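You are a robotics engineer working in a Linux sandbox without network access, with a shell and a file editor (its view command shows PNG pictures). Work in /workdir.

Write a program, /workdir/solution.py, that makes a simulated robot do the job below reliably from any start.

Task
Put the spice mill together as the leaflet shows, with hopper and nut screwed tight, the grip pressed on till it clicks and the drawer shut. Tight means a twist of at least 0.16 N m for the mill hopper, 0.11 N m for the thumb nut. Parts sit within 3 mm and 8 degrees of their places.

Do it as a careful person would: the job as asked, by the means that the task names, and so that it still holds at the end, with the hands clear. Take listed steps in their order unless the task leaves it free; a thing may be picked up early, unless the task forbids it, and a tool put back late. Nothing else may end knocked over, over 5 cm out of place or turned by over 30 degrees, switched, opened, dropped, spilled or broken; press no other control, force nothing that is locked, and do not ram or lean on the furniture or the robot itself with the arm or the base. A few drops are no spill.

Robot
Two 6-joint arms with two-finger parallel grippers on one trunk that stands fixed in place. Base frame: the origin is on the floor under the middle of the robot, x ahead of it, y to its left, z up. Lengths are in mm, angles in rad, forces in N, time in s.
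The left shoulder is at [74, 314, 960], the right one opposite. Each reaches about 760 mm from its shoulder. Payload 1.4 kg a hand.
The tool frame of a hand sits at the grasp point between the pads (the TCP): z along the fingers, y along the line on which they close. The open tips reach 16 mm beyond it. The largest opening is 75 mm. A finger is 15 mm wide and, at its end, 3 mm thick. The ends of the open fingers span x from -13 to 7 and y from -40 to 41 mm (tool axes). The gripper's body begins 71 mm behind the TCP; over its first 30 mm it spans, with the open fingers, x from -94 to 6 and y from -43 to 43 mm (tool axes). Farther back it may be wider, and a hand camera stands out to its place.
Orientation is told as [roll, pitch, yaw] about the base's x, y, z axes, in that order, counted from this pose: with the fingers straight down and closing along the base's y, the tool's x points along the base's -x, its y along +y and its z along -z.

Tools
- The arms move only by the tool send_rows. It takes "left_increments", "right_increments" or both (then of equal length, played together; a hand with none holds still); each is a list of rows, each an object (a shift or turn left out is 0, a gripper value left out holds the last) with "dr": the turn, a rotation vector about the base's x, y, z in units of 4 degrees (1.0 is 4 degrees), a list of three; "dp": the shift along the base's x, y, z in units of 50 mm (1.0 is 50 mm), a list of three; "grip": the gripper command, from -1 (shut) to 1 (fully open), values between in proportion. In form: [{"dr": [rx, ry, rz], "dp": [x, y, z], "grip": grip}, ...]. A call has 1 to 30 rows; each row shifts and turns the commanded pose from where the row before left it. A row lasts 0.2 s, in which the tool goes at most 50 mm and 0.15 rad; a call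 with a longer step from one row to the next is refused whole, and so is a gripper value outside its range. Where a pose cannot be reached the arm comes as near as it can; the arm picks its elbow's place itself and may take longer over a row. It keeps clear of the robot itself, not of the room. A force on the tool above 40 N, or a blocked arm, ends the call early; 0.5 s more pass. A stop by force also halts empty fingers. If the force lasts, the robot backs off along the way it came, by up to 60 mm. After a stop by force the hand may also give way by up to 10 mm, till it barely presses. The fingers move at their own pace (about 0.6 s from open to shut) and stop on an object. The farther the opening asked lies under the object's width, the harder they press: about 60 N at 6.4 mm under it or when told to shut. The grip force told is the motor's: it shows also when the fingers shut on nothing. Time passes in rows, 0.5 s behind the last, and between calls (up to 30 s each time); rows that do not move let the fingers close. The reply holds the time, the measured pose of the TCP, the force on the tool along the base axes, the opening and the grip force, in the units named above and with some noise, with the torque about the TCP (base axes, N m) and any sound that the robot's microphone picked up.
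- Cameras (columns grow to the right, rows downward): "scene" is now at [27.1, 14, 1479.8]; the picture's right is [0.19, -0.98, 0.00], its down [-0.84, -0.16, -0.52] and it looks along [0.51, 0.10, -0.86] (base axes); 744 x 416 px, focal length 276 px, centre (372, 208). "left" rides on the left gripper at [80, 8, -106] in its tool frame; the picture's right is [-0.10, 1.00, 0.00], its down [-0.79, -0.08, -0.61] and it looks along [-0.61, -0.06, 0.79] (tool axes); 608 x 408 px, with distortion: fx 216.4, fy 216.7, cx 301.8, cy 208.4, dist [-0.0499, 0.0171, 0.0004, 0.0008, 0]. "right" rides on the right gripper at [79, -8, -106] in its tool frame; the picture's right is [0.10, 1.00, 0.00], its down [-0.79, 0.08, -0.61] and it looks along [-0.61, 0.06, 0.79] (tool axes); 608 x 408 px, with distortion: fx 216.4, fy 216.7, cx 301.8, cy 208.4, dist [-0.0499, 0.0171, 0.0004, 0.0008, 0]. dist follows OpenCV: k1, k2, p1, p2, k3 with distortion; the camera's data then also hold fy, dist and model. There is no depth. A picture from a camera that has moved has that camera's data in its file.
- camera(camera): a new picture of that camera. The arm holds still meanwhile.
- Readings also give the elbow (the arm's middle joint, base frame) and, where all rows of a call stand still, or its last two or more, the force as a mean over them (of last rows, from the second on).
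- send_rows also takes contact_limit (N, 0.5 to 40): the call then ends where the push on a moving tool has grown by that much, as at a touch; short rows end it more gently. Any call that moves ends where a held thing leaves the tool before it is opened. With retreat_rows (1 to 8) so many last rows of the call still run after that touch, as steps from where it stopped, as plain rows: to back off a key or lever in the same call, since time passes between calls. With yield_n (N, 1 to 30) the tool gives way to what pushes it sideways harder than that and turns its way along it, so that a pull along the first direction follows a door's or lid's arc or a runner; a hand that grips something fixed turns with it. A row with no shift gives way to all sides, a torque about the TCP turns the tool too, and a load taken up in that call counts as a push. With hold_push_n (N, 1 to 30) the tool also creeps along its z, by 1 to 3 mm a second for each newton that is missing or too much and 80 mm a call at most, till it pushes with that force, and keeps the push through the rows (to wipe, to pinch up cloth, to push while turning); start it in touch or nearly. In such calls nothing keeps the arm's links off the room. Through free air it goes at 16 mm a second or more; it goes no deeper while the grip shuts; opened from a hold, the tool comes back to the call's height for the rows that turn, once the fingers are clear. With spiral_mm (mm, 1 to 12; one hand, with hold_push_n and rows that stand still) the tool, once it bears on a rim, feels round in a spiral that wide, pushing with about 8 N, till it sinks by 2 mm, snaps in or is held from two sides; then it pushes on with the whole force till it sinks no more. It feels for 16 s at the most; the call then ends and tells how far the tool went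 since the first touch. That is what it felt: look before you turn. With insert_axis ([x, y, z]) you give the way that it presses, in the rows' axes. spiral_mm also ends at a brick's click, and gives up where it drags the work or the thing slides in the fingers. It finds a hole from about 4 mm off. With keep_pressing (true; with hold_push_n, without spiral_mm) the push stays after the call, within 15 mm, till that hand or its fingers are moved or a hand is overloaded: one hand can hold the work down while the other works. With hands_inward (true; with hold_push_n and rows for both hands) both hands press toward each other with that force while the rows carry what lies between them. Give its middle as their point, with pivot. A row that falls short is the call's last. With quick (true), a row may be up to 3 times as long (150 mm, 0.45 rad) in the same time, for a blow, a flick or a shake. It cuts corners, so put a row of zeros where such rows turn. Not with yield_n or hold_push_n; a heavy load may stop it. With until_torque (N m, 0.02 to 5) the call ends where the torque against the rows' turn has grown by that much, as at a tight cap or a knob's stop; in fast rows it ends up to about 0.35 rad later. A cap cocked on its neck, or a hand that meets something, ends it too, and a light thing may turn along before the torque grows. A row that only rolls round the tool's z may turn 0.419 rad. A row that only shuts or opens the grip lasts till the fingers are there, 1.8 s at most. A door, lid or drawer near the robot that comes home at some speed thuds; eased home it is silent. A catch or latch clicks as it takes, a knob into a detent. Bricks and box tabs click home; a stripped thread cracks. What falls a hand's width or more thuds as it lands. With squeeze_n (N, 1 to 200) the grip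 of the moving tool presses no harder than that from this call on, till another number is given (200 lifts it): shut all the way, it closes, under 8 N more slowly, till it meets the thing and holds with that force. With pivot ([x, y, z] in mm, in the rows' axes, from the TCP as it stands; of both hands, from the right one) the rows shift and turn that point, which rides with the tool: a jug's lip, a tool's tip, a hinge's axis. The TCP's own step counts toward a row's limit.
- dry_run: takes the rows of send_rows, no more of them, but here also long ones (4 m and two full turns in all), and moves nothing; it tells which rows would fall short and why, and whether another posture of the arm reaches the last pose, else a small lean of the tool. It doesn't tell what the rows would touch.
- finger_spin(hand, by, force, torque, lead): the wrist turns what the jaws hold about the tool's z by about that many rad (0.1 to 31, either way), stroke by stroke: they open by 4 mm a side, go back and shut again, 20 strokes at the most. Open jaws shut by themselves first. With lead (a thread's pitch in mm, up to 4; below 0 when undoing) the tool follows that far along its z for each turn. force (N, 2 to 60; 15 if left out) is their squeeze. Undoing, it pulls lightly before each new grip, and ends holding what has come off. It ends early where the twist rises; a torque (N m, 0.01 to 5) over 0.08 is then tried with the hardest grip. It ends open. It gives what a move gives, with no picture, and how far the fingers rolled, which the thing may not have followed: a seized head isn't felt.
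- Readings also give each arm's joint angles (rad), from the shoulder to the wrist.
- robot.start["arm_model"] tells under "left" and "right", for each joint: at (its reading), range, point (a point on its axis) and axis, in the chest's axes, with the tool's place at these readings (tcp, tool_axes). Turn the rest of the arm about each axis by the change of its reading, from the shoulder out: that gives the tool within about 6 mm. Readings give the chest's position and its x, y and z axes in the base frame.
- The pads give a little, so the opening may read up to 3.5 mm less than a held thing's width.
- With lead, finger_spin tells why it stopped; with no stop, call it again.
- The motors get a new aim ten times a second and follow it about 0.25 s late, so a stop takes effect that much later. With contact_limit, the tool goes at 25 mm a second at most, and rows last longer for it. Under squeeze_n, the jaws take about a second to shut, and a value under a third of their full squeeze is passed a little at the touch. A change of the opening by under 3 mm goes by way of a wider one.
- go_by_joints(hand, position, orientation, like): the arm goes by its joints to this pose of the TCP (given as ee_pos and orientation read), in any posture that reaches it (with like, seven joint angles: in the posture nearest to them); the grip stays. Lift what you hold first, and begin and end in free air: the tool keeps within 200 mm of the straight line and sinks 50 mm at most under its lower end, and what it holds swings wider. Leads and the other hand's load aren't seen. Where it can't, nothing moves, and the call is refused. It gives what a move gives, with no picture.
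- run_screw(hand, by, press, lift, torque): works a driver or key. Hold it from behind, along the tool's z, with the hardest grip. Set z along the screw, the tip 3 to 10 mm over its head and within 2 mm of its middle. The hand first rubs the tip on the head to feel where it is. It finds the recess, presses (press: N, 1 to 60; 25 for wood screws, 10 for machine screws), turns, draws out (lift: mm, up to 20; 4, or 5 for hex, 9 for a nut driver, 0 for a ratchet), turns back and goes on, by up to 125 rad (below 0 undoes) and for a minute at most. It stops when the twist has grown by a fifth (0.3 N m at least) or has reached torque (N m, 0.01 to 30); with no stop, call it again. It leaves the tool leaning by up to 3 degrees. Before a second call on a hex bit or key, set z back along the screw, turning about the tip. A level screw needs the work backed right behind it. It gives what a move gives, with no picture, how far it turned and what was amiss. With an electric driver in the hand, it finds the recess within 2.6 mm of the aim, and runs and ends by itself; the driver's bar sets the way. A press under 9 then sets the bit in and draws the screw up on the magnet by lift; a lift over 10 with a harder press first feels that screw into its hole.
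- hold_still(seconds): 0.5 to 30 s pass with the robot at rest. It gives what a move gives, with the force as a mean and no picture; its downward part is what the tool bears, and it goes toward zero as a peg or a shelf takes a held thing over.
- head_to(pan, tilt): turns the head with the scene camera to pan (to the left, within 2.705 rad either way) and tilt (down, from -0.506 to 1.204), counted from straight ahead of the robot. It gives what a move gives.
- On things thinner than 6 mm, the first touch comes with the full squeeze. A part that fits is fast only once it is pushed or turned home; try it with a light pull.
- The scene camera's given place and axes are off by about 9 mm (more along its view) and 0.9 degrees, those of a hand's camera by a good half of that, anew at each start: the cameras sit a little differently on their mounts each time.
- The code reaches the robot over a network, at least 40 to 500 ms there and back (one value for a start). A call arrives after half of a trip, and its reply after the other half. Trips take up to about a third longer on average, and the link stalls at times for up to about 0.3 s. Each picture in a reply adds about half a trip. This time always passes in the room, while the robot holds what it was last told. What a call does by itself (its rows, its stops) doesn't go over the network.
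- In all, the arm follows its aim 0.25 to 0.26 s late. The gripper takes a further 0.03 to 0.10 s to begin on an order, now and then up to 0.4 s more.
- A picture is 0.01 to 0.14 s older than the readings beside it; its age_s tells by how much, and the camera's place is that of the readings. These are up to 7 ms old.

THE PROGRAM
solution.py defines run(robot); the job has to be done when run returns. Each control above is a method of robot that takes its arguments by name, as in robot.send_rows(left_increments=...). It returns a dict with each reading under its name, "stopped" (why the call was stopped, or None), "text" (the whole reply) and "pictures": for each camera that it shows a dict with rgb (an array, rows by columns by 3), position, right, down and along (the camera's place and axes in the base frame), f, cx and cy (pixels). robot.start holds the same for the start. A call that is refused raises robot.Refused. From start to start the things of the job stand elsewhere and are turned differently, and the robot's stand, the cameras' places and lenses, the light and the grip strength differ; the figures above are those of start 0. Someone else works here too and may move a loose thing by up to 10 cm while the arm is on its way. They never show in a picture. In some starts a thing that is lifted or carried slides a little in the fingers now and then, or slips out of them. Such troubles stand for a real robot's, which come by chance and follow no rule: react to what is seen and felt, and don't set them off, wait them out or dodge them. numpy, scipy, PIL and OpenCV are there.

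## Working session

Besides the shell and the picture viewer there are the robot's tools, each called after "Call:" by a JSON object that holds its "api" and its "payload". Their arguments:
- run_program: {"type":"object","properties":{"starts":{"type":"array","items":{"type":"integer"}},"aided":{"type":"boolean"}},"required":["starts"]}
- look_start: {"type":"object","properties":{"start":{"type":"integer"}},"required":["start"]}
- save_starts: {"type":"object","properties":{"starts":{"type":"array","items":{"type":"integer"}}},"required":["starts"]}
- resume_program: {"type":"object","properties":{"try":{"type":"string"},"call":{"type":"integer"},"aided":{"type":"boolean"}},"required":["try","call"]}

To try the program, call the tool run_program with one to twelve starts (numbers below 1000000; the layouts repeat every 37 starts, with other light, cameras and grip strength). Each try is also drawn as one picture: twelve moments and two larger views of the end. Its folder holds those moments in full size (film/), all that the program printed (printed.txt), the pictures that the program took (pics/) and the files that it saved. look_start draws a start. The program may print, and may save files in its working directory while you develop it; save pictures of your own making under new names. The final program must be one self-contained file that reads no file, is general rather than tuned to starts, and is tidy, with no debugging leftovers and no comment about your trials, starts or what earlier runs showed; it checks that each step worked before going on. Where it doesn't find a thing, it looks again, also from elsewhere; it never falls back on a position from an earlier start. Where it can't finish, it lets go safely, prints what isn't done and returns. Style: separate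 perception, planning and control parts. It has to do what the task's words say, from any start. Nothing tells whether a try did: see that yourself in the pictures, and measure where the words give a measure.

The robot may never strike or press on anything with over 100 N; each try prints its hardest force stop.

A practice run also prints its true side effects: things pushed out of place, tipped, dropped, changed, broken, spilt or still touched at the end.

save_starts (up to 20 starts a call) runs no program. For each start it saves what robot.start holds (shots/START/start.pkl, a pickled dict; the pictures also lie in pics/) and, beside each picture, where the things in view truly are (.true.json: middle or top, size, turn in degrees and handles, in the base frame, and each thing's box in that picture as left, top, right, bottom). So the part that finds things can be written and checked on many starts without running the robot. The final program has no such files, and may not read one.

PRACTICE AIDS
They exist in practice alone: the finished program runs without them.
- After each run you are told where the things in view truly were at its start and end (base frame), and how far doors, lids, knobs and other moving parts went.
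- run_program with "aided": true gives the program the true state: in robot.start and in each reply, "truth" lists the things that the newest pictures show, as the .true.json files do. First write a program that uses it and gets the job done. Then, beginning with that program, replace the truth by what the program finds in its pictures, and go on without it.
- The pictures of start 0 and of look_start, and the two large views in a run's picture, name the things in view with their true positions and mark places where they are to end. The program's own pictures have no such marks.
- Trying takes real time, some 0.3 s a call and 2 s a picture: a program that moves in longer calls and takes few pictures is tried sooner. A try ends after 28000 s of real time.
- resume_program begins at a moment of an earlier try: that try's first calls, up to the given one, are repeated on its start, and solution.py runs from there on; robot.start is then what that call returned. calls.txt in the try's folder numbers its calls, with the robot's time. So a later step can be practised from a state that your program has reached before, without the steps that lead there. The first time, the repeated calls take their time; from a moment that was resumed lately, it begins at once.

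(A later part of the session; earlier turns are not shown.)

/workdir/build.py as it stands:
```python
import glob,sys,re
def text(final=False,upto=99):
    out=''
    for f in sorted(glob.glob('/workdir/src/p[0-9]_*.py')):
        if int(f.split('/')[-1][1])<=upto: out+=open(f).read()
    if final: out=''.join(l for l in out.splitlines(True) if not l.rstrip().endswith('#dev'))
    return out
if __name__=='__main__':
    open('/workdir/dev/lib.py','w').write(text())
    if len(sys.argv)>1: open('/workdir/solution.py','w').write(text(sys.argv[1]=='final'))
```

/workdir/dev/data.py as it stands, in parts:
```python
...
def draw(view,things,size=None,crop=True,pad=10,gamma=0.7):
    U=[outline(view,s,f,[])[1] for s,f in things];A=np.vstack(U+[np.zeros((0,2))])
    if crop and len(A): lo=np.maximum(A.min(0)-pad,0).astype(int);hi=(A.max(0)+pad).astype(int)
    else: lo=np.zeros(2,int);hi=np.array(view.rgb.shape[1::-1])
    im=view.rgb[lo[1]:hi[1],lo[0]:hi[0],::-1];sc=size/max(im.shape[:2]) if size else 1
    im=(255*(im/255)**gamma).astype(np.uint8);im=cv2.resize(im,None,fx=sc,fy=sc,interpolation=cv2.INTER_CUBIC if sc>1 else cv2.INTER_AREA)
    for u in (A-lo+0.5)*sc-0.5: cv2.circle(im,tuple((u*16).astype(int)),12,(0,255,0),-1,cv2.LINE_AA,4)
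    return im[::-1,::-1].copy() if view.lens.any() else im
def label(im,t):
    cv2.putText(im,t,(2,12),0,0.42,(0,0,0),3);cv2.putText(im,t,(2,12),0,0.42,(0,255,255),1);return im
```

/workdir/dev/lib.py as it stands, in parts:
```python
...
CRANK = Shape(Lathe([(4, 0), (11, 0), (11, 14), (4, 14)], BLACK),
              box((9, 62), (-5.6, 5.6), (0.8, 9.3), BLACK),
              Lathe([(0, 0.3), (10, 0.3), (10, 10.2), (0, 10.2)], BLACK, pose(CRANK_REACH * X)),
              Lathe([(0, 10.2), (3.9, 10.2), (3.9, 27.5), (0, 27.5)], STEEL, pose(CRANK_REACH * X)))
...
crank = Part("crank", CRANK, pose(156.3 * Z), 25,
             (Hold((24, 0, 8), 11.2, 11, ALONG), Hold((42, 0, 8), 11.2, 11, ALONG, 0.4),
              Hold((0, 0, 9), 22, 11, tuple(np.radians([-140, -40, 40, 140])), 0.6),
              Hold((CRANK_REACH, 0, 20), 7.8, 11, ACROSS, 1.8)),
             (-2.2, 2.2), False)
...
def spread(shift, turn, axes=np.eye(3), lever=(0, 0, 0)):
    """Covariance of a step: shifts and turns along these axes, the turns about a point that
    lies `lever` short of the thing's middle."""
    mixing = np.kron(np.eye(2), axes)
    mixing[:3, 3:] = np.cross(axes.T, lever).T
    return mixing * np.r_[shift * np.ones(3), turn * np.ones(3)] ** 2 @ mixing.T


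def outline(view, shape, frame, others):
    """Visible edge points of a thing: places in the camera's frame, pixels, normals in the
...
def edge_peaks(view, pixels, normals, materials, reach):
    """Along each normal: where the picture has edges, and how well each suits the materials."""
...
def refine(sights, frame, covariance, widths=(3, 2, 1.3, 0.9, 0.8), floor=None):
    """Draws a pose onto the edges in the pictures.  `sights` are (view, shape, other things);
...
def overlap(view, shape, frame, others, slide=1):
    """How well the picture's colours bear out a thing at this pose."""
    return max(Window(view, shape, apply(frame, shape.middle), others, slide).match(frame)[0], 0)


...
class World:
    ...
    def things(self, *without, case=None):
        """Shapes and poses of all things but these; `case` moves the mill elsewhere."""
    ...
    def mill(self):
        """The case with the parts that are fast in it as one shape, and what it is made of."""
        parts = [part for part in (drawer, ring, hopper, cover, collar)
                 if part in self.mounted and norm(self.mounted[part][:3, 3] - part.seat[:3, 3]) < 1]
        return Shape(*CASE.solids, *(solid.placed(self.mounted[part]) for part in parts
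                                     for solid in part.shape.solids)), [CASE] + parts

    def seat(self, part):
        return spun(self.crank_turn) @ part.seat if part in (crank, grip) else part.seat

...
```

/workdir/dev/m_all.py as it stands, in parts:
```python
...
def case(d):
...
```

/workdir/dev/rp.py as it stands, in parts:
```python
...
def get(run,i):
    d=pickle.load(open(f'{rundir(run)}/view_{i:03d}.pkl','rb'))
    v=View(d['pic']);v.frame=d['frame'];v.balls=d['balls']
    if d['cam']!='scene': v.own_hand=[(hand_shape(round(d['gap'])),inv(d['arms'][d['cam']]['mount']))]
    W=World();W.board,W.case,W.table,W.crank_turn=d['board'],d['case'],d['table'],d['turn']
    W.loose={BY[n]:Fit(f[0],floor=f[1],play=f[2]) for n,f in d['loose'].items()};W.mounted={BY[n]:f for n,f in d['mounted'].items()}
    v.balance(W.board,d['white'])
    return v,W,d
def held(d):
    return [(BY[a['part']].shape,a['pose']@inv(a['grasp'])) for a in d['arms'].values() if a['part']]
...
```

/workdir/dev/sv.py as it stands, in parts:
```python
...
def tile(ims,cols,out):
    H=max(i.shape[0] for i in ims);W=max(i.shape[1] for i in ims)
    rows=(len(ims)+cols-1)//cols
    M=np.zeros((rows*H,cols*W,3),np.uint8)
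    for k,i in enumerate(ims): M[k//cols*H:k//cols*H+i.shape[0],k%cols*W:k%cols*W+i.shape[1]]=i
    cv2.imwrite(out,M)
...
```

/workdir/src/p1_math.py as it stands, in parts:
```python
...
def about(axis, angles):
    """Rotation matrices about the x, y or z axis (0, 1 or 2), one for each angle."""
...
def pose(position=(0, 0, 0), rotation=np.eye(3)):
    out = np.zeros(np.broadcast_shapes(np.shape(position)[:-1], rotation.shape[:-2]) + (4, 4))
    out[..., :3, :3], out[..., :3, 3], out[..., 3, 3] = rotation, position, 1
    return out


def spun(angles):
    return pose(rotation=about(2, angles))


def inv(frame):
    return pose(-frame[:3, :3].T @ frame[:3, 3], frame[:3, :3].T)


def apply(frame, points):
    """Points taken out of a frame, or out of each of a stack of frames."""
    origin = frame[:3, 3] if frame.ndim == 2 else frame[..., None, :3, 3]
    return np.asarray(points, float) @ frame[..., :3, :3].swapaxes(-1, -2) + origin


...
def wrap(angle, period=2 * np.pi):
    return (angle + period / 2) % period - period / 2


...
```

```bash
cd /workdir && ls runs | tail -15; cp -r src /tmp/src_bak2; for s in 75 79 82; do echo "=== $s"; grep -v '^[23]' runs/028_start$s/log.txt | cut -c3-200 | awk '/MOVE crank/{f=1} f' | head -60; done
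```

```text
027_start32
027_start34
027_start9
028_start103
028_start105
028_start75
028_start77
028_start79
028_start82
028_start85
028_start87
028_start88
028_start91
028_start97
028_start99
=== 75
 521s c307 #65 MOVE crank left mount hold (0, 0, 9) pitch 30>30 gap 40 cost 3.7 to [489. 172. 908.]
 530s c311 #66 close crank 0.35 (0.36) at [508. -40. 767.] tilt 0 |true err [-14.  -7.   1.] tilt 0 dyaw -0.8
 530s c311 #66 RIVAL crank 0.55 (0.77) at [521. -35. 769.] tilt 0 |true err [-1.  -2.3  3.1] tilt 0 dyaw -0.1
 538s c314 #67 MOVE crank left mount hold (0, 0, 9) pitch 30>30 gap 40 cost 3.7 to [489. 172. 908.]
 546s c317 #68 close crank 0.56 (0.76) at [521. -35. 769.] tilt 0 |true err [-1.4 -2.4  2.7] tilt 0 dyaw -0.0
 551s c321 #68 picked gap 19.6 miss [-0.3 -1.2  0.3]
 558s c326 #69 held 0.36 [ 0.5  0.1 -1.3] [-0.1  0.4 -0.5]; wide 0.51 [-9.   9.9  2.5] [  0.1  -3.  -11.5] |true err [13.4  3.3  0.8] tilt 1 dyaw 15.7 own tilt 0.4
 558s c326 #69 mill 0.67 [1.2 1.3 2.5] [-0.36  0.23  0.15]
 559s c328 #70 held 0.52 [-1.3 -0.1  0.7] [-0.3  0.5 -1.1]; wide 0.59 [-0.1 -2.2 -1.6] [-0.3  3.4 -4.3] |true err [-1.8  0.5  4.2] tilt 4 dyaw 3.9 own tilt 1.2
 559s c328 #70 mill 0.70 [0.6 0.8 2.2] [-0.34  0.15  0.27]
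 561s c330 #71 held 0.58 [ 0.1 -0.1  0.1] [ 0.   0.1 -0.3]; wide 0.59 [ 0.3 -0.4 -0.2] [ 0.2  0.5 -0.7] |true err [-0.2 -0.5  2. ] tilt 1 dyaw -0.2 own tilt 0.6
 561s c330 #71 mill 0.68 [-0.5 -0.6  2. ] [-0.29  0.17 -0.08]
 566s c335 #71   lower 0.0 0.0: 12.7 F [-4.0, 0.7, 6.3]
 568s c336 #71   square 0.07: 12.9
 572s c337 #71   square -0.90: 5.6
 574s c338 #71   square 0.00: 0.6
 577s c342 #72 mill 0.64 [0.4 0.1 2.4] [-0.21  0.28  0.03]
 577s c342 #72 VERIFY crank 0.36 off [-0.7  0.2 -1.6] tilt 4.5 |true foot 149.0 (seat 156.3) tilt 5
 577s c342 #72 crank seen 0.50 turn -7.0 pin [ 70.3  -8.5 151.5]
 583s c344 #73 MOVE thumb nut left mount hold (0, 0, 10) pitch 30>30 gap 41 cost 1.9 to [489. 172. 922.]
 590s c347 #74 close thumb nut 0.35 (0.33) at [334. 253. 763.] tilt 0 |true err [-15.1   0.6   0.8] tilt 0
 590s c347 #74 RIVAL thumb nut 0.79 (0.77) at [351. 252. 763.] tilt 0 |true err [ 1.3 -0.9  1.4] tilt 0
 594s c349 #75 MOVE thumb nut left mount hold (0, 0, 10) pitch 30>30 gap 41 cost 1.8 to [489. 172. 922.]
 600s c351 #76 close thumb nut 0.83 (0.79) at [351. 251. 763.] tilt 0 |true err [ 1.6 -1.3  1.2] tilt 0
 604s c355 #76 picked gap 22.4 miss [ 0.1 -0.1  0.6]
 610s c360 #77 held 0.80 [-0.4  0.1  1.4] [0.  0.3 0. ]; wide 0.83 [-2.4  0.3  2.4] [0.  1.  2.3] |true err [3.7 0.2 1.8] tilt 0 own tilt 0.3
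 610s c360 #77 mill 0.71 [1.4 0.8 1.8] [0.16 0.17 0.1 ]
 614s c364 #77   lower 0.0 0.0: 6.4 F [0.9, -0.1, 4.5]
 620s c367 #78 mill 0.72 [-1.5 -3.3  1.7] [ 0.01 -0.11  0.14]
 620s c367 #78 crank seen 0.38 turn -6.3 pin [ 69.5  -7.1 150.8]
 620s c367 #78 SETBACK the crank is not to be seen on the mill
 627s c371 #79 held 0.83 [-0.6 -0.1 -0.2] [-0.1  0.3 -0. ]; wide 0.83 [-2.5  0.1  0.7] [-0.2  1.2  0. ] |true err [ 0.2 -2.5  2.3] tilt 1 own tilt 0.9
 644s c380 #80 MOVE thumb nut left mount hold (0, 0, 10) pitch 30>30 gap 41 cost 1.8 to [489. 172. 922.]
 651s c383 #81 close thumb nut 0.85 (0.82) at [337. 128. 764.] tilt 0 |true err [-0.2 -3.2  2.1] tilt 0
 656s c387 #81 picked gap 22.4 miss [-0.9 -1.   0.3]
 662s c392 #82 held 0.80 [-0.3 -0.1  1.3] [ 0.   0.4 -0. ]; wide 0.81 [-1.8 -0.   2.1] [0.1 1.2 0. ] |true err [2.7 0.4 2.8] tilt 1 own tilt 0.7
 662s c392 #82 mill 0.50 [1.7 0.9 1.5] [0.01 0.2  0.04]
 662s c392 #82 mill 0.50 [1.7 0.9 1.5] [0.01 0.19 0.05]
 665s c394 #82   lower 0.0 0.0: 7.3 F [0.9, 0.0, 2.2]
 670s c397 #83 mill 0.63 [-1.4 -2.6  1.7] [ 0.01 -0.15  0.21]
 670s c397 #83 crank seen 0.24 turn -19.8 pin [ 66.1 -23.8 156.7]
 670s c397 #83 SETBACK the crank is not to be seen on the mill
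 677s c401 #84 held 0.82 [-0.4 -0.1  0.1] [ 0.  0. -0.]; wide 0.82 [-1.8 -0.   0.8] [0.1 0.8 2.2] |true err [ 0.1 -1.6  2.4] tilt 1 own tilt 1.2
 694s c410 #85 MOVE thumb nut left mount hold (0, 0, 10) pitch 30>30 gap 41 cost 1.8 to [489. 172. 922.]
 701s c413 #86 close thumb nut 0.83 (0.79) at [337. 130. 764.] tilt 0 |true err [ 0.4 -1.7  2.3] tilt 0
 706s c418 #86 picked gap 21.8 miss [ 0.1 -0.2  1. ]
 713s c423 #87 held 0.81 [-0.5 -0.3  0.3] [-0.1  0.4 -0. ]; wide 0.81 [-2.4 -0.2  1.3] [-0.2  1.3  2.2] |true err [2.2 0.7 2.9] tilt 1 own tilt 0.6
 713s c423 #87 mill 0.49 [1.5 1.2 1.8] [ 0.05  0.17 -0.02]
 713s c423 #87 mill 0.50 [1.4 1.3 2.2] [ 0.03  0.16 -0.09]
 716s c425 #87   lower 0.0 0.0: 6.8 F [2.5, -1.2, 3.1]
 722s c428 #88 mill 0.63 [-0.5 -3.6  1.2] [ 0.02 -0.05  0.1 ]
 722s c428 #88 crank seen 0.24 turn -19.6 pin [ 66.1 -23.2 156.8]
 722s c428 #88 SETBACK the crank is not to be seen on the mill
 722s c428 #88 ABORT setbacks
 728s c432 #89 held 0.81 [-0.3  0.3  0.4] [-0.   0.3  0. ]; wide 0.83 [-2.1  0.7  1.4] [-0.3  1.9 -0. ] |true err [ 0.8 -2.2  3. ] tilt 2 own tilt 1.6
 745s c440 #89 END cpu 96 rss 388
=== 79
 532s c244 #42 MOVE crank right ASIDE hold (24, 0, 8) pitch 30>30 gap 29 cost 7.7 to [ 465. -101.  752.]
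 542s c247 #43 close crank 0.64 (0.79) at [ 544. -127.  767.] tilt 0 |true err [-2.  -1.3  1.3] tilt 0 dyaw -0.0
 552s c253 #43 picked gap 11.0 miss [0.3 0.3 1.7]
 557s c256 #44 held 0.62 [-0.5  0.7  0.3] [ 0.2  0.5 -0.7]; wide 0.62 [-0.9  0.4  0.5] [ 0.5  0.6 -1.2] |true err [-0.4 -2.5  1.5] tilt 1 dyaw 0.0 own tilt 0.8
 569s c262 #45 MOVE crank left mount hold (0, 0, 9) pitch 45>45 gap 40 cost 4.3 to [517.  65. 908.]
 581s c266 #46 close crank 0.59 (0.77) at [ 464. -136.  768.] tilt 0 |true err [-2.3 -2.5  2.2] tilt 0 dyaw 0.3
 590s c271 #46 picked gap 19.5 miss [-1.6 -1.2  0.2]
 597s c276 #47 held 0.27 [0.6 0.5 0.5] [0.1 0.6 0.6]; wide 0.31 [6.9 3.7 2.5] [-0.9 -4.2  3.6] |true err [-11.1   0.1   2.9] tilt 0 dyaw -16.5 own tilt 0.5
 597s c276 #47 mill 0.72 [0.7 0.2 2.4] [ 0.05  0.31 -0.2 ]
 604s c280 #47   lower 0.0 0.0: 22.4 F [-4.2, 2.0, 1.5]
 604s c281 #48 held 0.27 [0.4 0.7 1.2] [-0.1  0.2  0.3]; wide 0.32 [4.2 9.6 2.4] [-0.4 -1.8  4.7] |true err [-11.9  -2.6   2.4] tilt 1 dyaw -17.2 own tilt 0.4
 604s c281 #48 mill 0.65 [-0.5 -1.   2.7] [ 0.11  0.23 -0.23]
 604s c281 #48   seen at [ 2.1 -2.3 22.2]
 612s c286 #48   lower 0.0 0.0: 11.9 F [-5.3, 3.9, 5.1]
 616s c287 #48   square 0.90: 12.5
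 623s c288 #48   square -0.77: 5.9
 625s c289 #48   square 0.00: -0.6
 630s c293 #49 mill 0.71 [-1.3 -1.4  3.2] [ 0.29  0.07 -0.31]
 630s c293 #49 VERIFY crank 0.30 off [0.8 0.1 0.4] tilt 2.5 |true foot 148.0 (seat 156.3) tilt 6
 630s c293 #49 crank seen 0.45 turn 31.6 pin [ 59.8  36.5 149.8]
 637s c296 #50 MOVE thumb nut right ASIDE hold (0, 0, 10) pitch 30>30 gap 41 cost 5.6 to [ 465. -176.  752.]
 644s c299 #51 close thumb nut 0.88 (0.85) at [ 531. -242.  765.] tilt 0 |true err [-1.7 -2.7  3. ] tilt 0
 652s c304 #51 picked gap 22.8 miss [-0.   0.9  0.8]
 655s c307 #52 held 0.89 [-0.7  0.5 -0.4] [-0.   0.4  0. ]; wide 0.89 [-2.2  0.6  0.4] [-0.1  1.1 -0.1] |true err [-1.9 -0.3  3.5] tilt 1 own tilt 0.8
 667s c313 #53 MOVE thumb nut left mount hold (0, 0, 10) pitch 45>45 gap 41 cost 2.4 to [517.  65. 922.]
 677s c317 #54 close thumb nut 0.88 (0.84) at [ 466. -177.  767.] tilt 0 |true err [-3.9 -1.5  5. ] tilt 0
 684s c321 #54 picked gap 22.8 miss [0.6 0.2 0.9]
 692s c326 #55 held 0.82 [-0.6  1.1 -1.3] [ 0.  -0.4  0.1]; wide 0.83 [-2.3  1.4 -1. ] [-0.1 -0.1  2.4] |true err [-1.  -0.1  4. ] tilt 0 own tilt 0.6
 692s c326 #55 mill 0.75 [ 0.1 -0.9  2.4] [ 0.22  0.2  -0.13]
 695s c328 #55   lower 0.0 0.0: 10.8 F [0.3, 0.3, 3.4]
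 695s c329 #56 held 0.82 [-0.3 -0.6  1.5] [-0.2  0.2 -0. ]; wide 0.82 [-0.8 -0.8  1.6] [-0.1  0.2  2.3] |true err [-2.5  0.2  3.2] tilt 2 own tilt 2.0
 695s c329 #56 mill 0.74 [-0.9 -1.8  1.9] [ 0.24  0.26 -0.45]
 695s c329 #56   seen at [ 7.5 -3.  12.8]
 703s c334 #56   lower 0.0 0.0: 7.1 F [-4.5, 4.2, 4.6]
 709s c337 #57 mill 0.75 [-0.  -2.9  1.1] [ 0.02 -0.06  0.01]
 709s c337 #57 crank seen 0.31 turn 16.0 pin [ 67.2  19.9 158.8]
 709s c337 #57 SETBACK the crank is not to be seen on the mill
 718s c341 #58 held 0.79 [-0.2  0.1  0.2] [0.  0.4 0. ]; wide 0.79 [-0.9  0.1  0.2] [0.1 1.  0. ] |true err [-3.7  1.8  3. ] tilt 1 own tilt 0.8
 740s c351 #59 MOVE thumb nut left mount hold (0, 0, 10) pitch 45>45 gap 41 cost 2.4 to [517.  65. 922.]
 749s c354 #60 close thumb nut 0.65 (0.53) at [382.  59. 763.] tilt 0 |true err [-5.1  1.7  1.4] tilt 0
 749s c354 #60 RIVAL thumb nut 0.86 (0.83) at [384.  57. 766.] tilt 0 |true err [-3.   0.3  3.6] tilt 0
 755s c358 #60 picked gap 22.0 miss [-0.6  1.1 -0.6]
 763s c363 #61 held 0.75 [-0.4  0.4 -0.2] [ 0.  -0.4  0. ]; wide 0.75 [-2.8  0.8  0.1] [-0.2 -0.4  2.1] |true err [-0.7  1.3  3.4] tilt 1 own tilt 0.8
 763s c363 #61 mill 0.56 [ 0.8 -0.8  1.1] [ 0.09  0.23 -0.47]
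 770s c367 #61   lower 0.0 0.0: 26.3 F [-8.0, 5.4, 11.5]
 770s c368 #62 held 0.76 [-0.6 -0.5  0.2] [-0.1 -0.3 -0. ]; wide 0.76 [-2.5 -0.4  0.4] [-0.3 -0.1  1.9] |true err [-1.5  0.2  2.1] tilt 2 own tilt 2.6
 770s c368 #62 mill 0.53 [ 0.  -2.  -0.4] [ 0.17  0.21 -0.7 ]
 770s c368 #62   seen at [ 4.6  0.  28. ]
 778s c373 #62   lower 0.0 0.0: 26.7 F [-9.6, 5.8, 16.0]
 778s c374 #63 held 0.75 [-0.5  0.5 -0.2] [-0.  -0.3  0. ]; wide 0.76 [-2.3  0.8  0. ] [-0.2 -0.   2.1] |true err [-2.6 -0.7  0.6] tilt 2 own tilt 2.3
 778s c374 #63 mill 0.50 [-0.1 -1.9 -1.4] [ 0.18  0.24 -0.72]
 778s c374 #63   seen at [ 4.8 -0.9 27.5]
 786s c379 #63   lower 2.2 0.0: 26.4 F [-11.5, 7.2, 20.4]
 793s c384 #63   lower -2.2 0.0: 24.7 F [-10.8, 6.2, 20.0]
 800s c389 #63   lower 0.0 2.0: 21.0 F [-8.2, 4.8, 22.3]
 800s c390 #64 held 0.76 [-0.3  0.   0.2] [0.1 0.3 0. ]; wide 0.77 [-1.5  0.1  0.3] [ 0.2  1.  -2.2] |true err [-0.7  2.2 -4.6] tilt 3 own tilt 2.8
 800s c390 #64 mill 0.34 [-0.6  2.6 -0.8] [-0.05 -0.03 -0.37]
 800s c390 #64 mill 0.45 [ 0.1  2.1 -5.6] [ 0.13 -0.04 -2.22]
 800s c390 #64   seen at [ 6.6 -9.1 25.5]
 808s c395 #64   lower 0.0 -2.0: 21.0 F [-9.7, 4.0, 24.2]
=== 82
 639s c325 #51 MOVE crank right ASIDE hold (24, 0, 8) pitch 30>30 gap 29 cost 7.2 to [ 509. -206.  752.]
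 648s c328 #52 close crank 0.72 (0.81) at [ 460. -358.  753.] tilt 0 |true err [ 2.2  0.4 -0.6] tilt 0 dyaw 0.3
 654s c332 #52 picked gap 10.9 miss [ 0.3  1.  -0. ]
 664s c336 #53 held 0.56 [ 0.4  0.  -0.6] [-0.1  0.9 -0.1]; wide 0.57 [ 1.7  0.2 -1.3] [-0.1  0.6 -0.1] |true err [0.6 0.7 0.2] tilt 2 dyaw 0.8 own tilt 1.4
 676s c342 #54 MOVE crank right mount hold (24, 0, 8) pitch 45>45 gap 29 cost 3.2 to [527.   5. 908.]
 683s c345 #55 close crank 0.65 (0.82) at [ 512. -240.  766.] tilt 0 |true err [ 1.6  0.6 -0.1] tilt 0 dyaw 0.3
 691s c350 #55 picked gap 10.9 miss [0.2 1.5 0.7]
 698s c355 #56 held 0.61 [-0.   0.1 -0.9] [ 0.1  0.4 -0.2]; wide 0.61 [ 0.  -0.  -0.9] [ 0.1  0.5 -0.4] |true err [1.9 0.2 1.8] tilt 1 dyaw 0.8 own tilt 1.0
 698s c355 #56 mill 0.75 [1.  1.7 2.1] [-0.11 -0.05  0.51]
 703s c358 #56   lower 0.0 0.0: 12.1 F [-1.4, -1.1, 5.7]
 705s c359 #56   square 0.21: 11.8
 710s c360 #56   square -0.90: 1.4
 712s c361 #56   square 0.00: -1.4
 717s c365 #57 mill 0.73 [1.1 1.1 1.6] [-0.04 -0.15  0.35]
 717s c365 #57 VERIFY crank 0.41 off [ 0.9 -2.4 10.8] tilt 3.7 |true foot 149.0 (seat 156.3) tilt 5
 717s c365 #57 crank seen 0.54 turn -6.5 pin [ 69.5  -7.6 150.5]
 722s c367 #58 MOVE thumb nut left mount hold (0, 0, 10) pitch 45>45 gap 41 cost 2.7 to [527.   5. 922.]
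 733s c371 #59 close thumb nut 0.85 (0.85) at [ 409. -107.  766.] tilt 0 |true err [-0.3 -0.5  4.3] tilt 0
 740s c376 #59 picked gap 21.8 miss [-0.7  0.2 -0.4]
 748s c381 #60 held 0.80 [-0.5  0.3  0.1] [-0.2 -0.4  0. ]; wide 0.81 [-2.2  0.3  0.4] [-0.4 -0.4 -2.1] |true err [2.9 2.3 3. ] tilt 0 own tilt 0.7
 748s c381 #60 mill 0.72 [3.1 1.3 1.6] [ 0.25  0.12 -0.3 ]
 752s c384 #60   lower 0.0 0.0: 6.8 F [1.0, -1.1, 6.6]
 758s c387 #61 mill 0.74 [ 1.1 -0.5  0.7] [0.04 0.01 0.28]
 758s c387 #61 crank seen 0.28 turn -18.8 pin [ 66.3 -21.8 154.1]
 758s c387 #61 SETBACK the crank is not to be seen on the mill
 767s c391 #62 held 0.70 [-0.4 -0.1 -0.2] [ 0.3 -1.6  0. ]; wide 0.74 [-3.9  0.3  1.1] [ 0.9 -7.1  0.2] |true err [-0.7  1.8  4.2] tilt 6 own tilt 1.3
 788s c402 #63 MOVE thumb nut left mount hold (0, 0, 10) pitch 45>45 gap 41 cost 2.6 to [527.   5. 922.]
 796s c405 #64 close thumb nut 0.53 (0.45) at [422.  35. 763.] tilt 0 |true err [-5.3  3.6  0.6] tilt 0
 796s c405 #64 RIVAL thumb nut 0.79 (0.81) at [426.  32. 766.] tilt 0 |true err [-2.2  0.8  4.5] tilt 0
 802s c409 #64 picked gap 22.4 miss [-0.6  0.7 -0.1]
 810s c414 #65 held 0.82 [-0.4  0.3 -0.7] [-0.2 -0.2  0. ]; wide 0.82 [-1.6  0.4 -0.5] [-0.2 -0.2  2.4] |true err [2.8 2.  3.7] tilt 1 own tilt 0.5
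 810s c414 #65 mill 0.52 [3.  0.8 1.1] [ 0.19  0.13 -0.44]
 814s c417 #65   lower 0.0 0.0: -0.6 F [4.8, -0.8, -0.2]
 820s c420 #66 mill 0.60 [0.7 0.9 0.3] [ 0.03 -0.07  0.44]
 820s c420 #66 crank seen 0.19 turn -24.0 pin [ 64.  -28.5 156.7]
 820s c420 #66 SETBACK the crank is not to be seen on the mill
 829s c424 #67 held 0.71 [-0.5 -0.3  0.3] [ 0.   0.5 -0. ]; wide 0.71 [-1.  -0.3  0.2] [ 0.2  2.3 -0.1] |true err [-0.5  2.6  4.2] tilt 1 own tilt 0.6
 848s c433 #68 MOVE thumb nut left mount hold (0, 0, 10) pitch 45>45 gap 41 cost 2.6 to [527.   5. 922.]
 856s c436 #69 close thumb nut 0.77 (0.79) at [423.  35. 767.] tilt 0 |true err [-2.4  1.5  4.7] tilt 0
 862s c440 #69 picked gap 22.8 miss [ 0.8 -1.5  0.2]
 870s c445 #70 held 0.83 [-0.3  0.4 -0.2] [-0.1 -0.   0. ]; wide 0.83 [-0.1  0.3 -0.3] [-0.3 -0.2  0.1] |true err [3.1 2.8 3.6] tilt 1 own tilt 0.4
 870s c445 #70 mill 0.50 [3.4 0.9 0.9] [ 0.18  0.15 -0.5 ]
 874s c447 #70   lower 0.0 0.0: 1.5 F [-0.3, -0.1, -0.3]
 879s c450 #71 mill 0.61 [0.7 0.2 0.2] [ 0.04 -0.05  0.42]
 879s c450 #71 crank seen 0.23 turn -20.2 pin [ 65.6 -24.  152.5]
 879s c450 #71 SETBACK the crank is not to be seen on the mill
 889s c454 #72 held 0.67 [-0.7 -0.1  0. ] [0.1 0.3 0. ]; wide 0.67 [-4.1  0.2  0.7] [ 0.   0.8 -0. ] |true err [-0.7  3.8  3.8] tilt 1 own tilt 0.5
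 909s c464 #73 MOVE thumb nut left mount hold (0, 0, 10) pitch 45>45 gap 41 cost 2.6 to [527.   5. 922.]
 917s c467 #74 close thumb nut 0.53 (0.44) at [421.  36. 762.] tilt 0 |true err [-5.5  4.5  0.4] tilt 0
 917s c467 #74 RIVAL thumb nut 0.77 (0.79) at [426.  33. 766.] tilt 0 |true err [-1.3  1.7  4.2] tilt 0
 924s c472 #74 picked gap 22.8 miss [-0.3  0.9  0.4]
 932s c477 #75 held 0.81 [-0.6  0.1 -0.7] [-0.1 -0.4  0. ]; wide 0.80 [-2.7  0.2 -0.3] [-0.2 -0.1 -2.1] |true err [3.  1.8 3.7] tilt 1 own tilt 0.5
 932s c477 #75 mill 0.52 [3.2 0.8 1.3] [ 0.19  0.14 -0.4 ]
 938s c481 #75   lower 0.0 0.0: -1.7 F [2.6, -2.7, 0.9]
 943s c484 #76 mill 0.61 [0.8 0.5 0.7] [ 0.04 -0.08  0.44]
 943s c484 #76 crank seen 0.21 turn -23.5 pin [ 64.2 -27.8 155.4]
 943s c484 #76 SETBACK the crank is not to be seen on the mill
 943s c484 #76 ABORT setbacks
 952s c488 #77 held 0.72 [-0.5 -0.4  0.5] [ 0.   0.4 -0. ]; wide 0.72 [-1.2 -0.4  0.4] [-0.   1.9 -0.1] |true err [-0.8  2.1  4. ] tilt 0 own tilt 0.4
 972s c497 #77 END cpu 84 rss 384
```

```bash
cd /workdir && cat dev/rp.py; cat dev/cl.py; ls dev
```

```text
"""offline replay of view_NNN.pkl"""
from lib import *
import lib,pickle,glob,os,time
from sv import tile
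from data import draw,label,NAMES
np.set_printoptions(precision=2,suppress=True,linewidth=170)
BY={p.name:p for p in PARTS}
def rundir(run): return glob.glob(f'/workdir/runs/{run}*')[0] if '_' not in run else f'/workdir/runs/{run}'
def get(run,i):
    d=pickle.load(open(f'{rundir(run)}/view_{i:03d}.pkl','rb'))
    v=View(d['pic']);v.frame=d['frame'];v.balls=d['balls']
    if d['cam']!='scene': v.own_hand=[(hand_shape(round(d['gap'])),inv(d['arms'][d['cam']]['mount']))]
    W=World();W.board,W.case,W.table,W.crank_turn=d['board'],d['case'],d['table'],d['turn']
    W.loose={BY[n]:Fit(f[0],floor=f[1],play=f[2]) for n,f in d['loose'].items()};W.mounted={BY[n]:f for n,f in d['mounted'].items()}
    v.balance(W.board,d['white'])
    return v,W,d
def held(d):
    return [(BY[a['part']].shape,a['pose']@inv(a['grasp'])) for a in d['arms'].values() if a['part']]
if __name__=='__main__':
    import sys
    # rp.py out cols size mode run:idx,...   mode: full | mill | raw
    out,cols,size,mode=sys.argv[1],int(sys.argv[2]),int(sys.argv[3]),sys.argv[4];ims=[]
    for a in sys.argv[5:]:
        run,idx=a.split(':')
        for t in idx.split(','):
            for i in range(int(t.split('-')[0]),int(t.split('-')[-1])+1):
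                v,W,d=get(run,i)
                th=[t for t in W.things() if t[0] is not LEAFLET]+held(d)
                if mode=='raw': im=draw(v,[],size,False)
                elif mode=='full': im=draw(v,th,size,False)
                elif mode=='mill': im=draw(v,[(CASE,W.case)]+[(p.shape,W.case@f) for p,f in W.mounted.items()]+held(d),size)
                elif mode=='held': im=draw(v,held(d),size,pad=25)
                else: im=draw(v,[(BY[mode].shape,W.loose[BY[mode]].frame)],size,pad=30)
                ims.append(label(im,f'{run} {i} {d["cam"]}'))
    tile(ims,cols,out)
"""cl.py run arm c0 c1 : calls"""
from lib import *
import pickle,sys
np.set_printoptions(precision=1,suppress=True,linewidth=200)
def calls(run):
    o=[]
    with open(f'/workdir/runs/{run}/calls.pkl','rb') as f:
        while True:
            try: o.append(pickle.load(f))
            except EOFError: return o
if __name__=='__main__':
    run,h,a,b=sys.argv[1:5];k=Kinematics(np.array([60.,300*SIDES[h],960]),np.eye(4))
    for c in calls(run):
        if int(a)<=c['c']<=int(b):
            d=c[h];s=step_between(d['cmd'],d['pose'],d['cmd'][:3,3])
            print(c['c'],'%.0f'%c['t'],d['pose'][:3,3],'q',np.degrees(k.inverse(d['pose'])).round().astype(int),'off',s[:3],np.degrees(s[3:]),'F',d['F'],'Mz',d['M'][2],'gap',d['gap'],(d['part'] or '')[:4])
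__pycache__
arm.pkl
cal.pkl
cal_025_start37.pkl
cal_025_start39.pkl
cal_025_start43.pkl
cal_025_start44.pkl
cal_025_start46.pkl
cal_025_start47.pkl
cal_025_start48.pkl
cal_025_start51.pkl
cal_025_start54.pkl
cal_025_start60.pkl
cal_025_start62.pkl
cal_025_start68.pkl
cl.py
collect.py
data.py
ed.py
ex.py
kin.py
lib.py
log_13.pkl
m_all.py
m_arm.py
m_arm2.py
m_case.py
m_fing.py
m_fr.py
m_fr2.py
mfit.py
names.py
o1.txt
o2.txt
pal0.pkl
pal1.pkl
par.sh
rp.py
spy.py
st_hop.pkl
st_hop2.pkl
sv.py
t1.py
t2.py
t_b.py
t_cal.py
t_knob.py
t_like.py
t_pal.py
t_plan.py
t_r.py
t_scene.py
t_x.py
```

```bash
cd /workdir && grep -h "crank seen" runs/028_start*/log.txt | wc -l; for s in 75 79 82 85 87 88 97 103 105; do grep "crank seen" runs/028_start$s/log.txt | cut -c3-120 | sed "s/^/$s /"; done; python3 build.py; cd dev && python3 rp.py ../v/a.png 4 400 mill 028_start75:72,78,83 028_start79:49,57 028_start82:57,61,66
```

```text
30
75  577s c342 #72 crank seen 0.50 turn -7.0 pin [ 70.3  -8.5 151.5]
75  620s c367 #78 crank seen 0.38 turn -6.3 pin [ 69.5  -7.1 150.8]
75  670s c397 #83 crank seen 0.24 turn -19.8 pin [ 66.1 -23.8 156.7]
75  722s c428 #88 crank seen 0.24 turn -19.6 pin [ 66.1 -23.2 156.8]
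79  630s c293 #49 crank seen 0.45 turn 31.6 pin [ 59.8  36.5 149.8]
79  709s c337 #57 crank seen 0.31 turn 16.0 pin [ 67.2  19.9 158.8]
79  886s c439 #72 crank seen 0.30 turn 20.3 pin [ 65.3  25.  162.5]
79  952s c472 #77 crank seen 0.24 turn 23.2 pin [ 64.3  28.  158.3]
82  717s c365 #57 crank seen 0.54 turn -6.5 pin [ 69.5  -7.6 150.5]
82  758s c387 #61 crank seen 0.28 turn -18.8 pin [ 66.3 -21.8 154.1]
82  820s c420 #66 crank seen 0.19 turn -24.0 pin [ 64.  -28.5 156.7]
82  879s c450 #71 crank seen 0.23 turn -20.2 pin [ 65.6 -24.  152.5]
82  943s c484 #76 crank seen 0.21 turn -23.5 pin [ 64.2 -27.8 155.4]
85  502s c271 #49 crank seen 0.54 turn 12.9 pin [ 68.6  16.  150.6]
85  533s c289 #53 crank seen 0.36 turn 6.8 pin [ 69.3   8.6 151.3]
87  501s c269 #49 crank seen 0.33 turn -14.4 pin [ 67.9 -16.7 154.8]
87  544s c296 #54 crank seen 0.27 turn -6.1 pin [ 69.6  -7.5 160.7]
87  612s c340 #61 crank seen 0.29 turn -9.4 pin [ 68.8 -11.4 148.2]
88  505s c265 #48 crank seen 0.41 turn -0.2 pin [ 69.8   0.2 154.5]
88  542s c286 #52 crank seen 0.23 turn 11.3 pin [ 68.5  13.9 150.6]
97  519s c267 #50 crank seen 0.60 turn -6.7 pin [ 69.5  -7.8 150.7]
97  613s c318 #61 crank seen 0.42 turn -7.0 pin [ 69.4  -8.3 149.8]
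97  896s c427 #65 crank seen 0.63 turn -23.2 pin [ 65.6 -28.2 155.2]
97  898s c429 #66 crank seen 0.65 turn -22.6 pin [ 65.8 -27.4 154.8]
103  563s c325 #52 crank seen 0.45 turn -4.2 pin [ 70.   -3.9 153.2]
103  600s c346 #56 crank seen 0.43 turn -3.8 pin [ 69.6  -4.4 151. ]
103  858s c451 #60 crank seen 0.56 turn -20.9 pin [ 65.9 -25.3 155.4]
103  860s c453 #61 crank seen 0.55 turn -20.3 pin [ 66.3 -24.8 155.2]
105  569s c325 #64 crank seen 0.57 turn -8.1 pin [ 69.2  -9.4 150.7]
105  648s c373 #75 crank seen 0.23 turn 12.2 pin [ 68.5  14.7 157.2]
```

View /workdir/v/a.png

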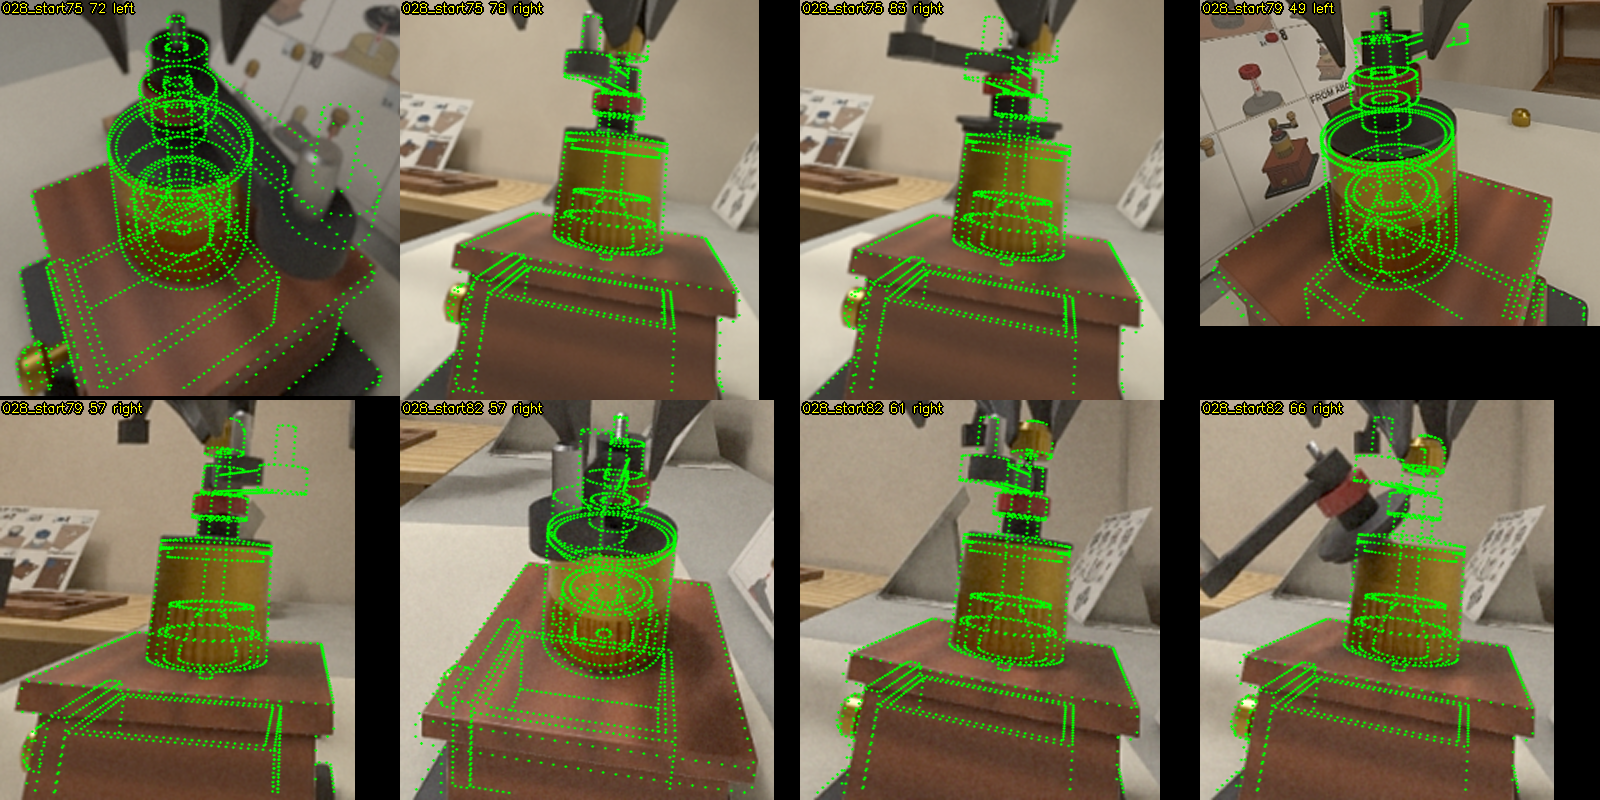

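```bash
cd /workdir/dev && cat > t_crank.py <<'EOF'
from rp import *
CASES=[(75,72),(75,78),(79,49),(79,57),(82,57),(82,61),(85,49),(85,53),(87,49),(88,48),(88,52),(97,50),(97,61),(97,65),(97,66),(103,52),(103,56),(103,60),(103,61),(105,64),(105,75)]
def true_turn(d):
    T=d['truth'];c=T['spice mill case'];k=T['mill crank']
    return wrap(k['yaw']-c['yaw'],360),k['tilt'],k['pic']
def mill_of(v,W,d):
    shape,members=W.mill();others=W.things(*members)+held(d)
    return refine([(v,shape,others)],W.case,spread(2.0,(0.003,0.003,0.015)),(4,3,2,1.3,0.9,0.8)).frame
if __name__=='__main__':
    ims=[]
    for s,i in CASES:
        v,W,d=get(f'028_start{s}',i);t,tl,pic=true_turn(d);case=mill_of(v,W,d)
        F=case@spun(np.radians(t))@crank.seat@pose(rotation=about(1,np.radians(tl)))
        print(s,i,'true turn %.1f tilt %s fresh %s believed %.1f'%(t,tl,pic==i,np.degrees(W.crank_turn)),'eye in crank frame',apply(inv(F),v.frame[:3,3]).round())
        ims.append(label(draw(v,[(CRANK,F)],300,pad=25),f'{s} {i}'))
    tile(ims,6,'../v/a.png')
EOF
python3 t_crank.py
```

```text
75 72 true turn -7.0 tilt 5 fresh True believed 0.0 eye in crank frame [112. -48.  84.]
75 78 true turn -7.0 tilt 5 fresh True believed -7.0 eye in crank frame [240.  53. -15.]
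79 49 true turn 15.0 tilt 6 fresh True believed 0.0 eye in crank frame [-124.  -51.   18.]
79 57 true turn 15.0 tilt 5 fresh True believed 31.6 eye in crank frame [240. -16. -12.]
82 57 true turn -7.0 tilt 5 fresh True believed 0.0 eye in crank frame [161.  33.  53.]
82 61 true turn -6.0 tilt 5 fresh True believed -6.5 eye in crank frame [248.  57.  -9.]
85 49 true turn 12.0 tilt 6 fresh True believed 0.0 eye in crank frame [-115.  -63.   50.]
85 53 true turn 13.0 tilt 5 fresh True believed 12.9 eye in crank frame [238.  44.  -9.]
87 49 true turn -8.0 tilt 5 fresh True believed 0.0 eye in crank frame [159.  26.  53.]
88 48 true turn -1.0 tilt 6 fresh True believed 0.0 eye in crank frame [159.  12.  54.]
88 52 true turn -1.0 tilt 5 fresh True believed -0.2 eye in crank frame [247.   8.   6.]
97 50 true turn -6.0 tilt 5 fresh True believed 0.0 eye in crank frame [-105.    6.   64.]
97 61 true turn -6.0 tilt 5 fresh True believed -6.7 eye in crank frame [234.  55.  -6.]
97 65 true turn -22.0 tilt 1 fresh True believed -7.0 eye in crank frame [  51. -107.  129.]
97 66 true turn -22.0 tilt 1 fresh True believed -23.2 eye in crank frame [  53. -121.  128.]
103 52 true turn -4.0 tilt 5 fresh True believed 0.0 eye in crank frame [151.  21.  50.]
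103 56 true turn -4.0 tilt 5 fresh True believed -4.2 eye in crank frame [238.  55.  -0.]
103 60 true turn -21.0 tilt 1 fresh True believed -3.8 eye in crank frame [  32. -100.  126.]
103 61 true turn -21.0 tilt 1 fresh True believed -20.9 eye in crank frame [  36. -118.  126.]
105 64 true turn -9.0 tilt 5 fresh True believed 0.0 eye in crank frame [-118.  -19.   25.]
105 75 true turn -9.0 tilt 5 fresh True believed -8.1 eye in crank frame [247.  19.  -7.]
```

View /workdir/v/a.png

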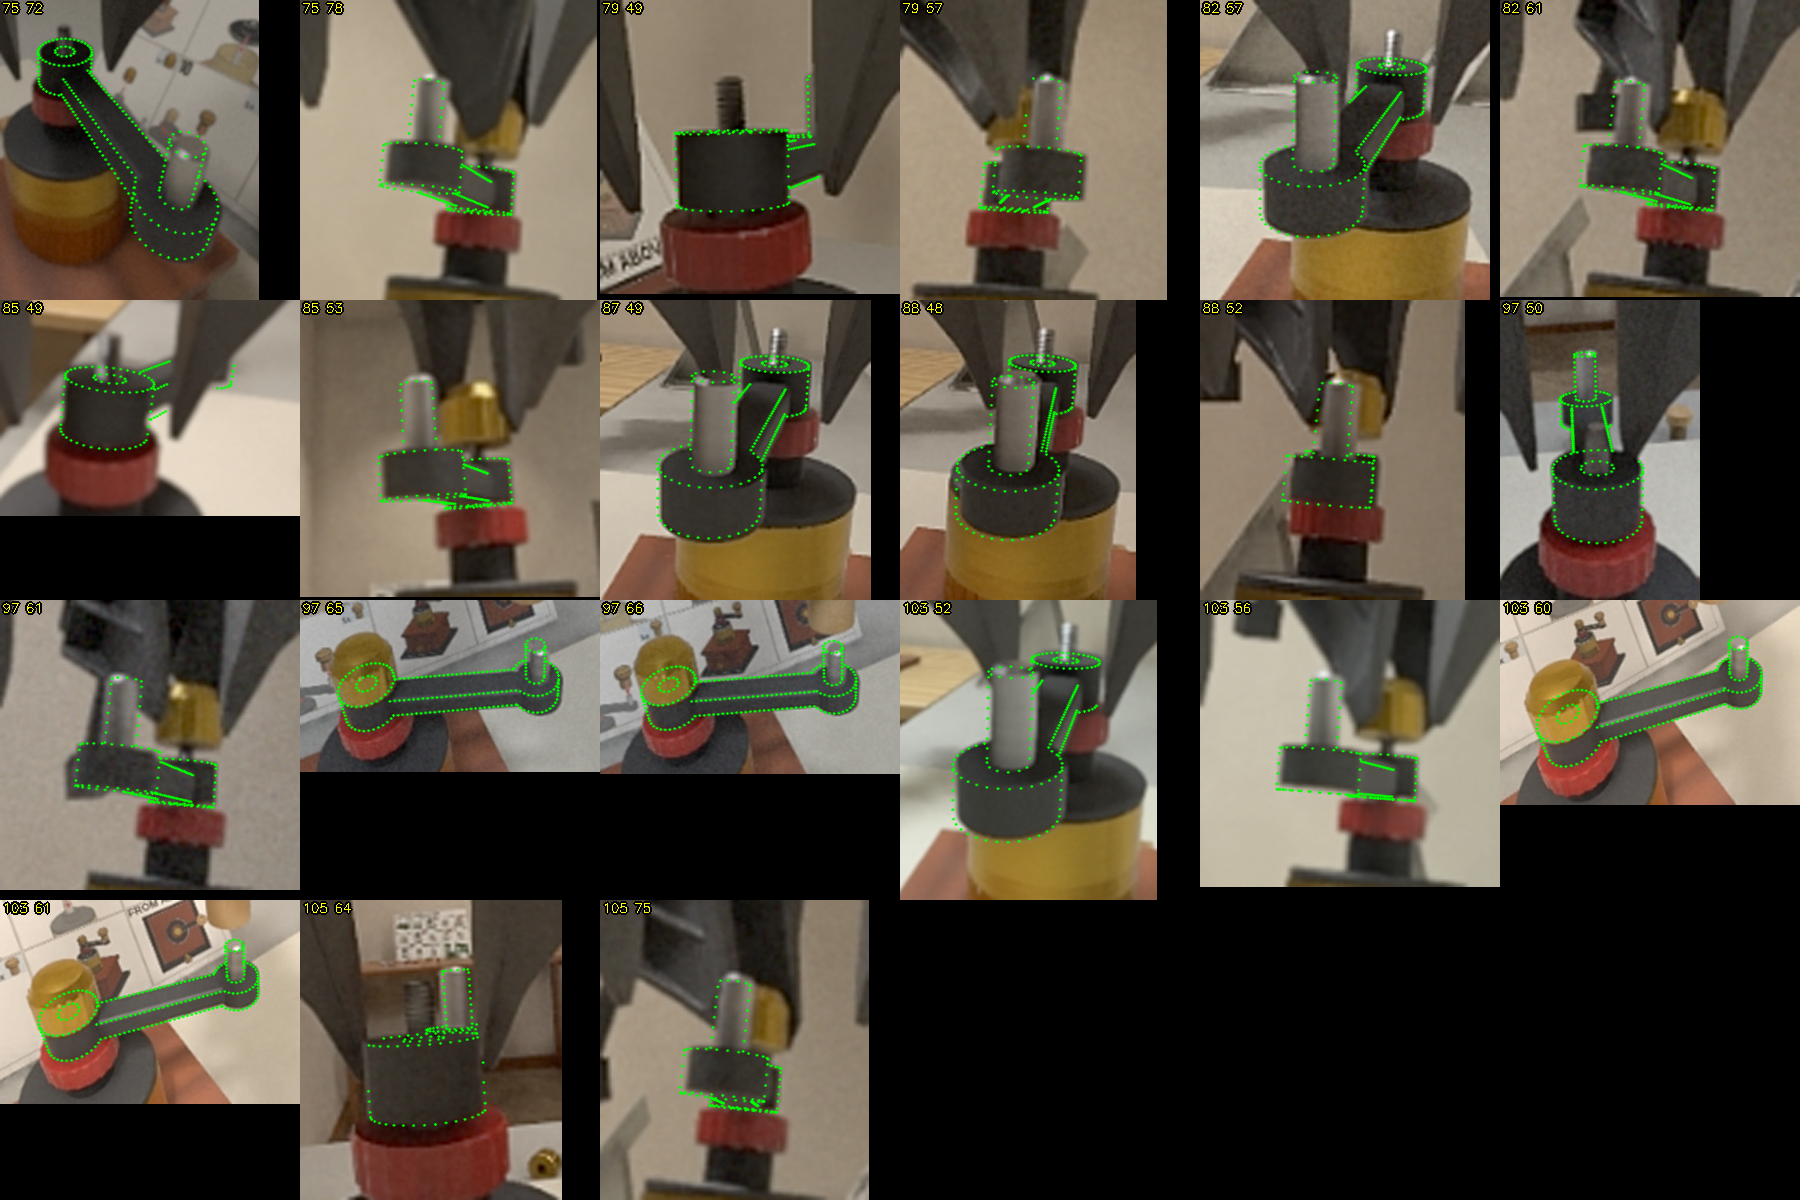

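```bash
cd /workdir/dev && cat > t_crank2.py <<'EOF'
from t_crank import *
def evidence(view,shape,frame,others,width=1.5):
    points,pixels,normals,materials=outline(view,shape,frame,others)
    if len(points)<4: return 0.,0
    off,w=edge_peaks(view,pixels,normals,materials,4)
    tot=(w*np.exp(-0.5*(off/width)**2)).sum(1)
    return (tot/(tot+0.12)).mean(),len(points)
import matplotlib; matplotlib.use('Agg'); import matplotlib.pyplot as plt
fig,ax=plt.subplots(4,6,figsize=(18,10));ax=ax.ravel()
for k,(s,i) in enumerate(CASES):
    v,W,d=get(f'028_start{s}',i);t,tl,pic=true_turn(d);case=mill_of(v,W,d)
    others=W.things(crank,grip,case=case)+held(d)
    sag=0.015 if nut in W.mounted else 0.09
    ys=np.arange(-60,61,3);E=[];O=[];N=[];t0=time.process_time()
    for y in ys:
        F=case@spun(np.radians(y))@crank.seat@pose(rotation=about(1,sag))
        e,n=evidence(v,CRANK,F,others);E.append(e);N.append(n);O.append(overlap(v,CRANK,F,others,1))
    E,O,N=map(np.array,(E,O,N))
    ax[k].plot(ys,E,'b');ax[k].plot(ys,O,'r');ax[k].plot(ys,N/300,'k:');ax[k].axvline(t,c='g');ax[k].set_title(f'{s} {i}');ax[k].set_ylim(0,1)
    print(s,i,t,ys[E.argmax()],'%.2f'%E.max(),ys[O.argmax()],ys[(E*O).argmax()],'%.1fs'%(time.process_time()-t0))
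plt.tight_layout();plt.savefig('../v/a.png',dpi=90)
EOF
python3 t_crank2.py
```

```text
Traceback (most recent call last):
  File "/workdir/dev/t_crank2.py", line 8, in <module>
    import matplotlib; matplotlib.use('Agg'); import matplotlib.pyplot as plt
    ^^^^^^^^^^^^^^^^^
ModuleNotFoundError: No module named 'matplotlib'
```

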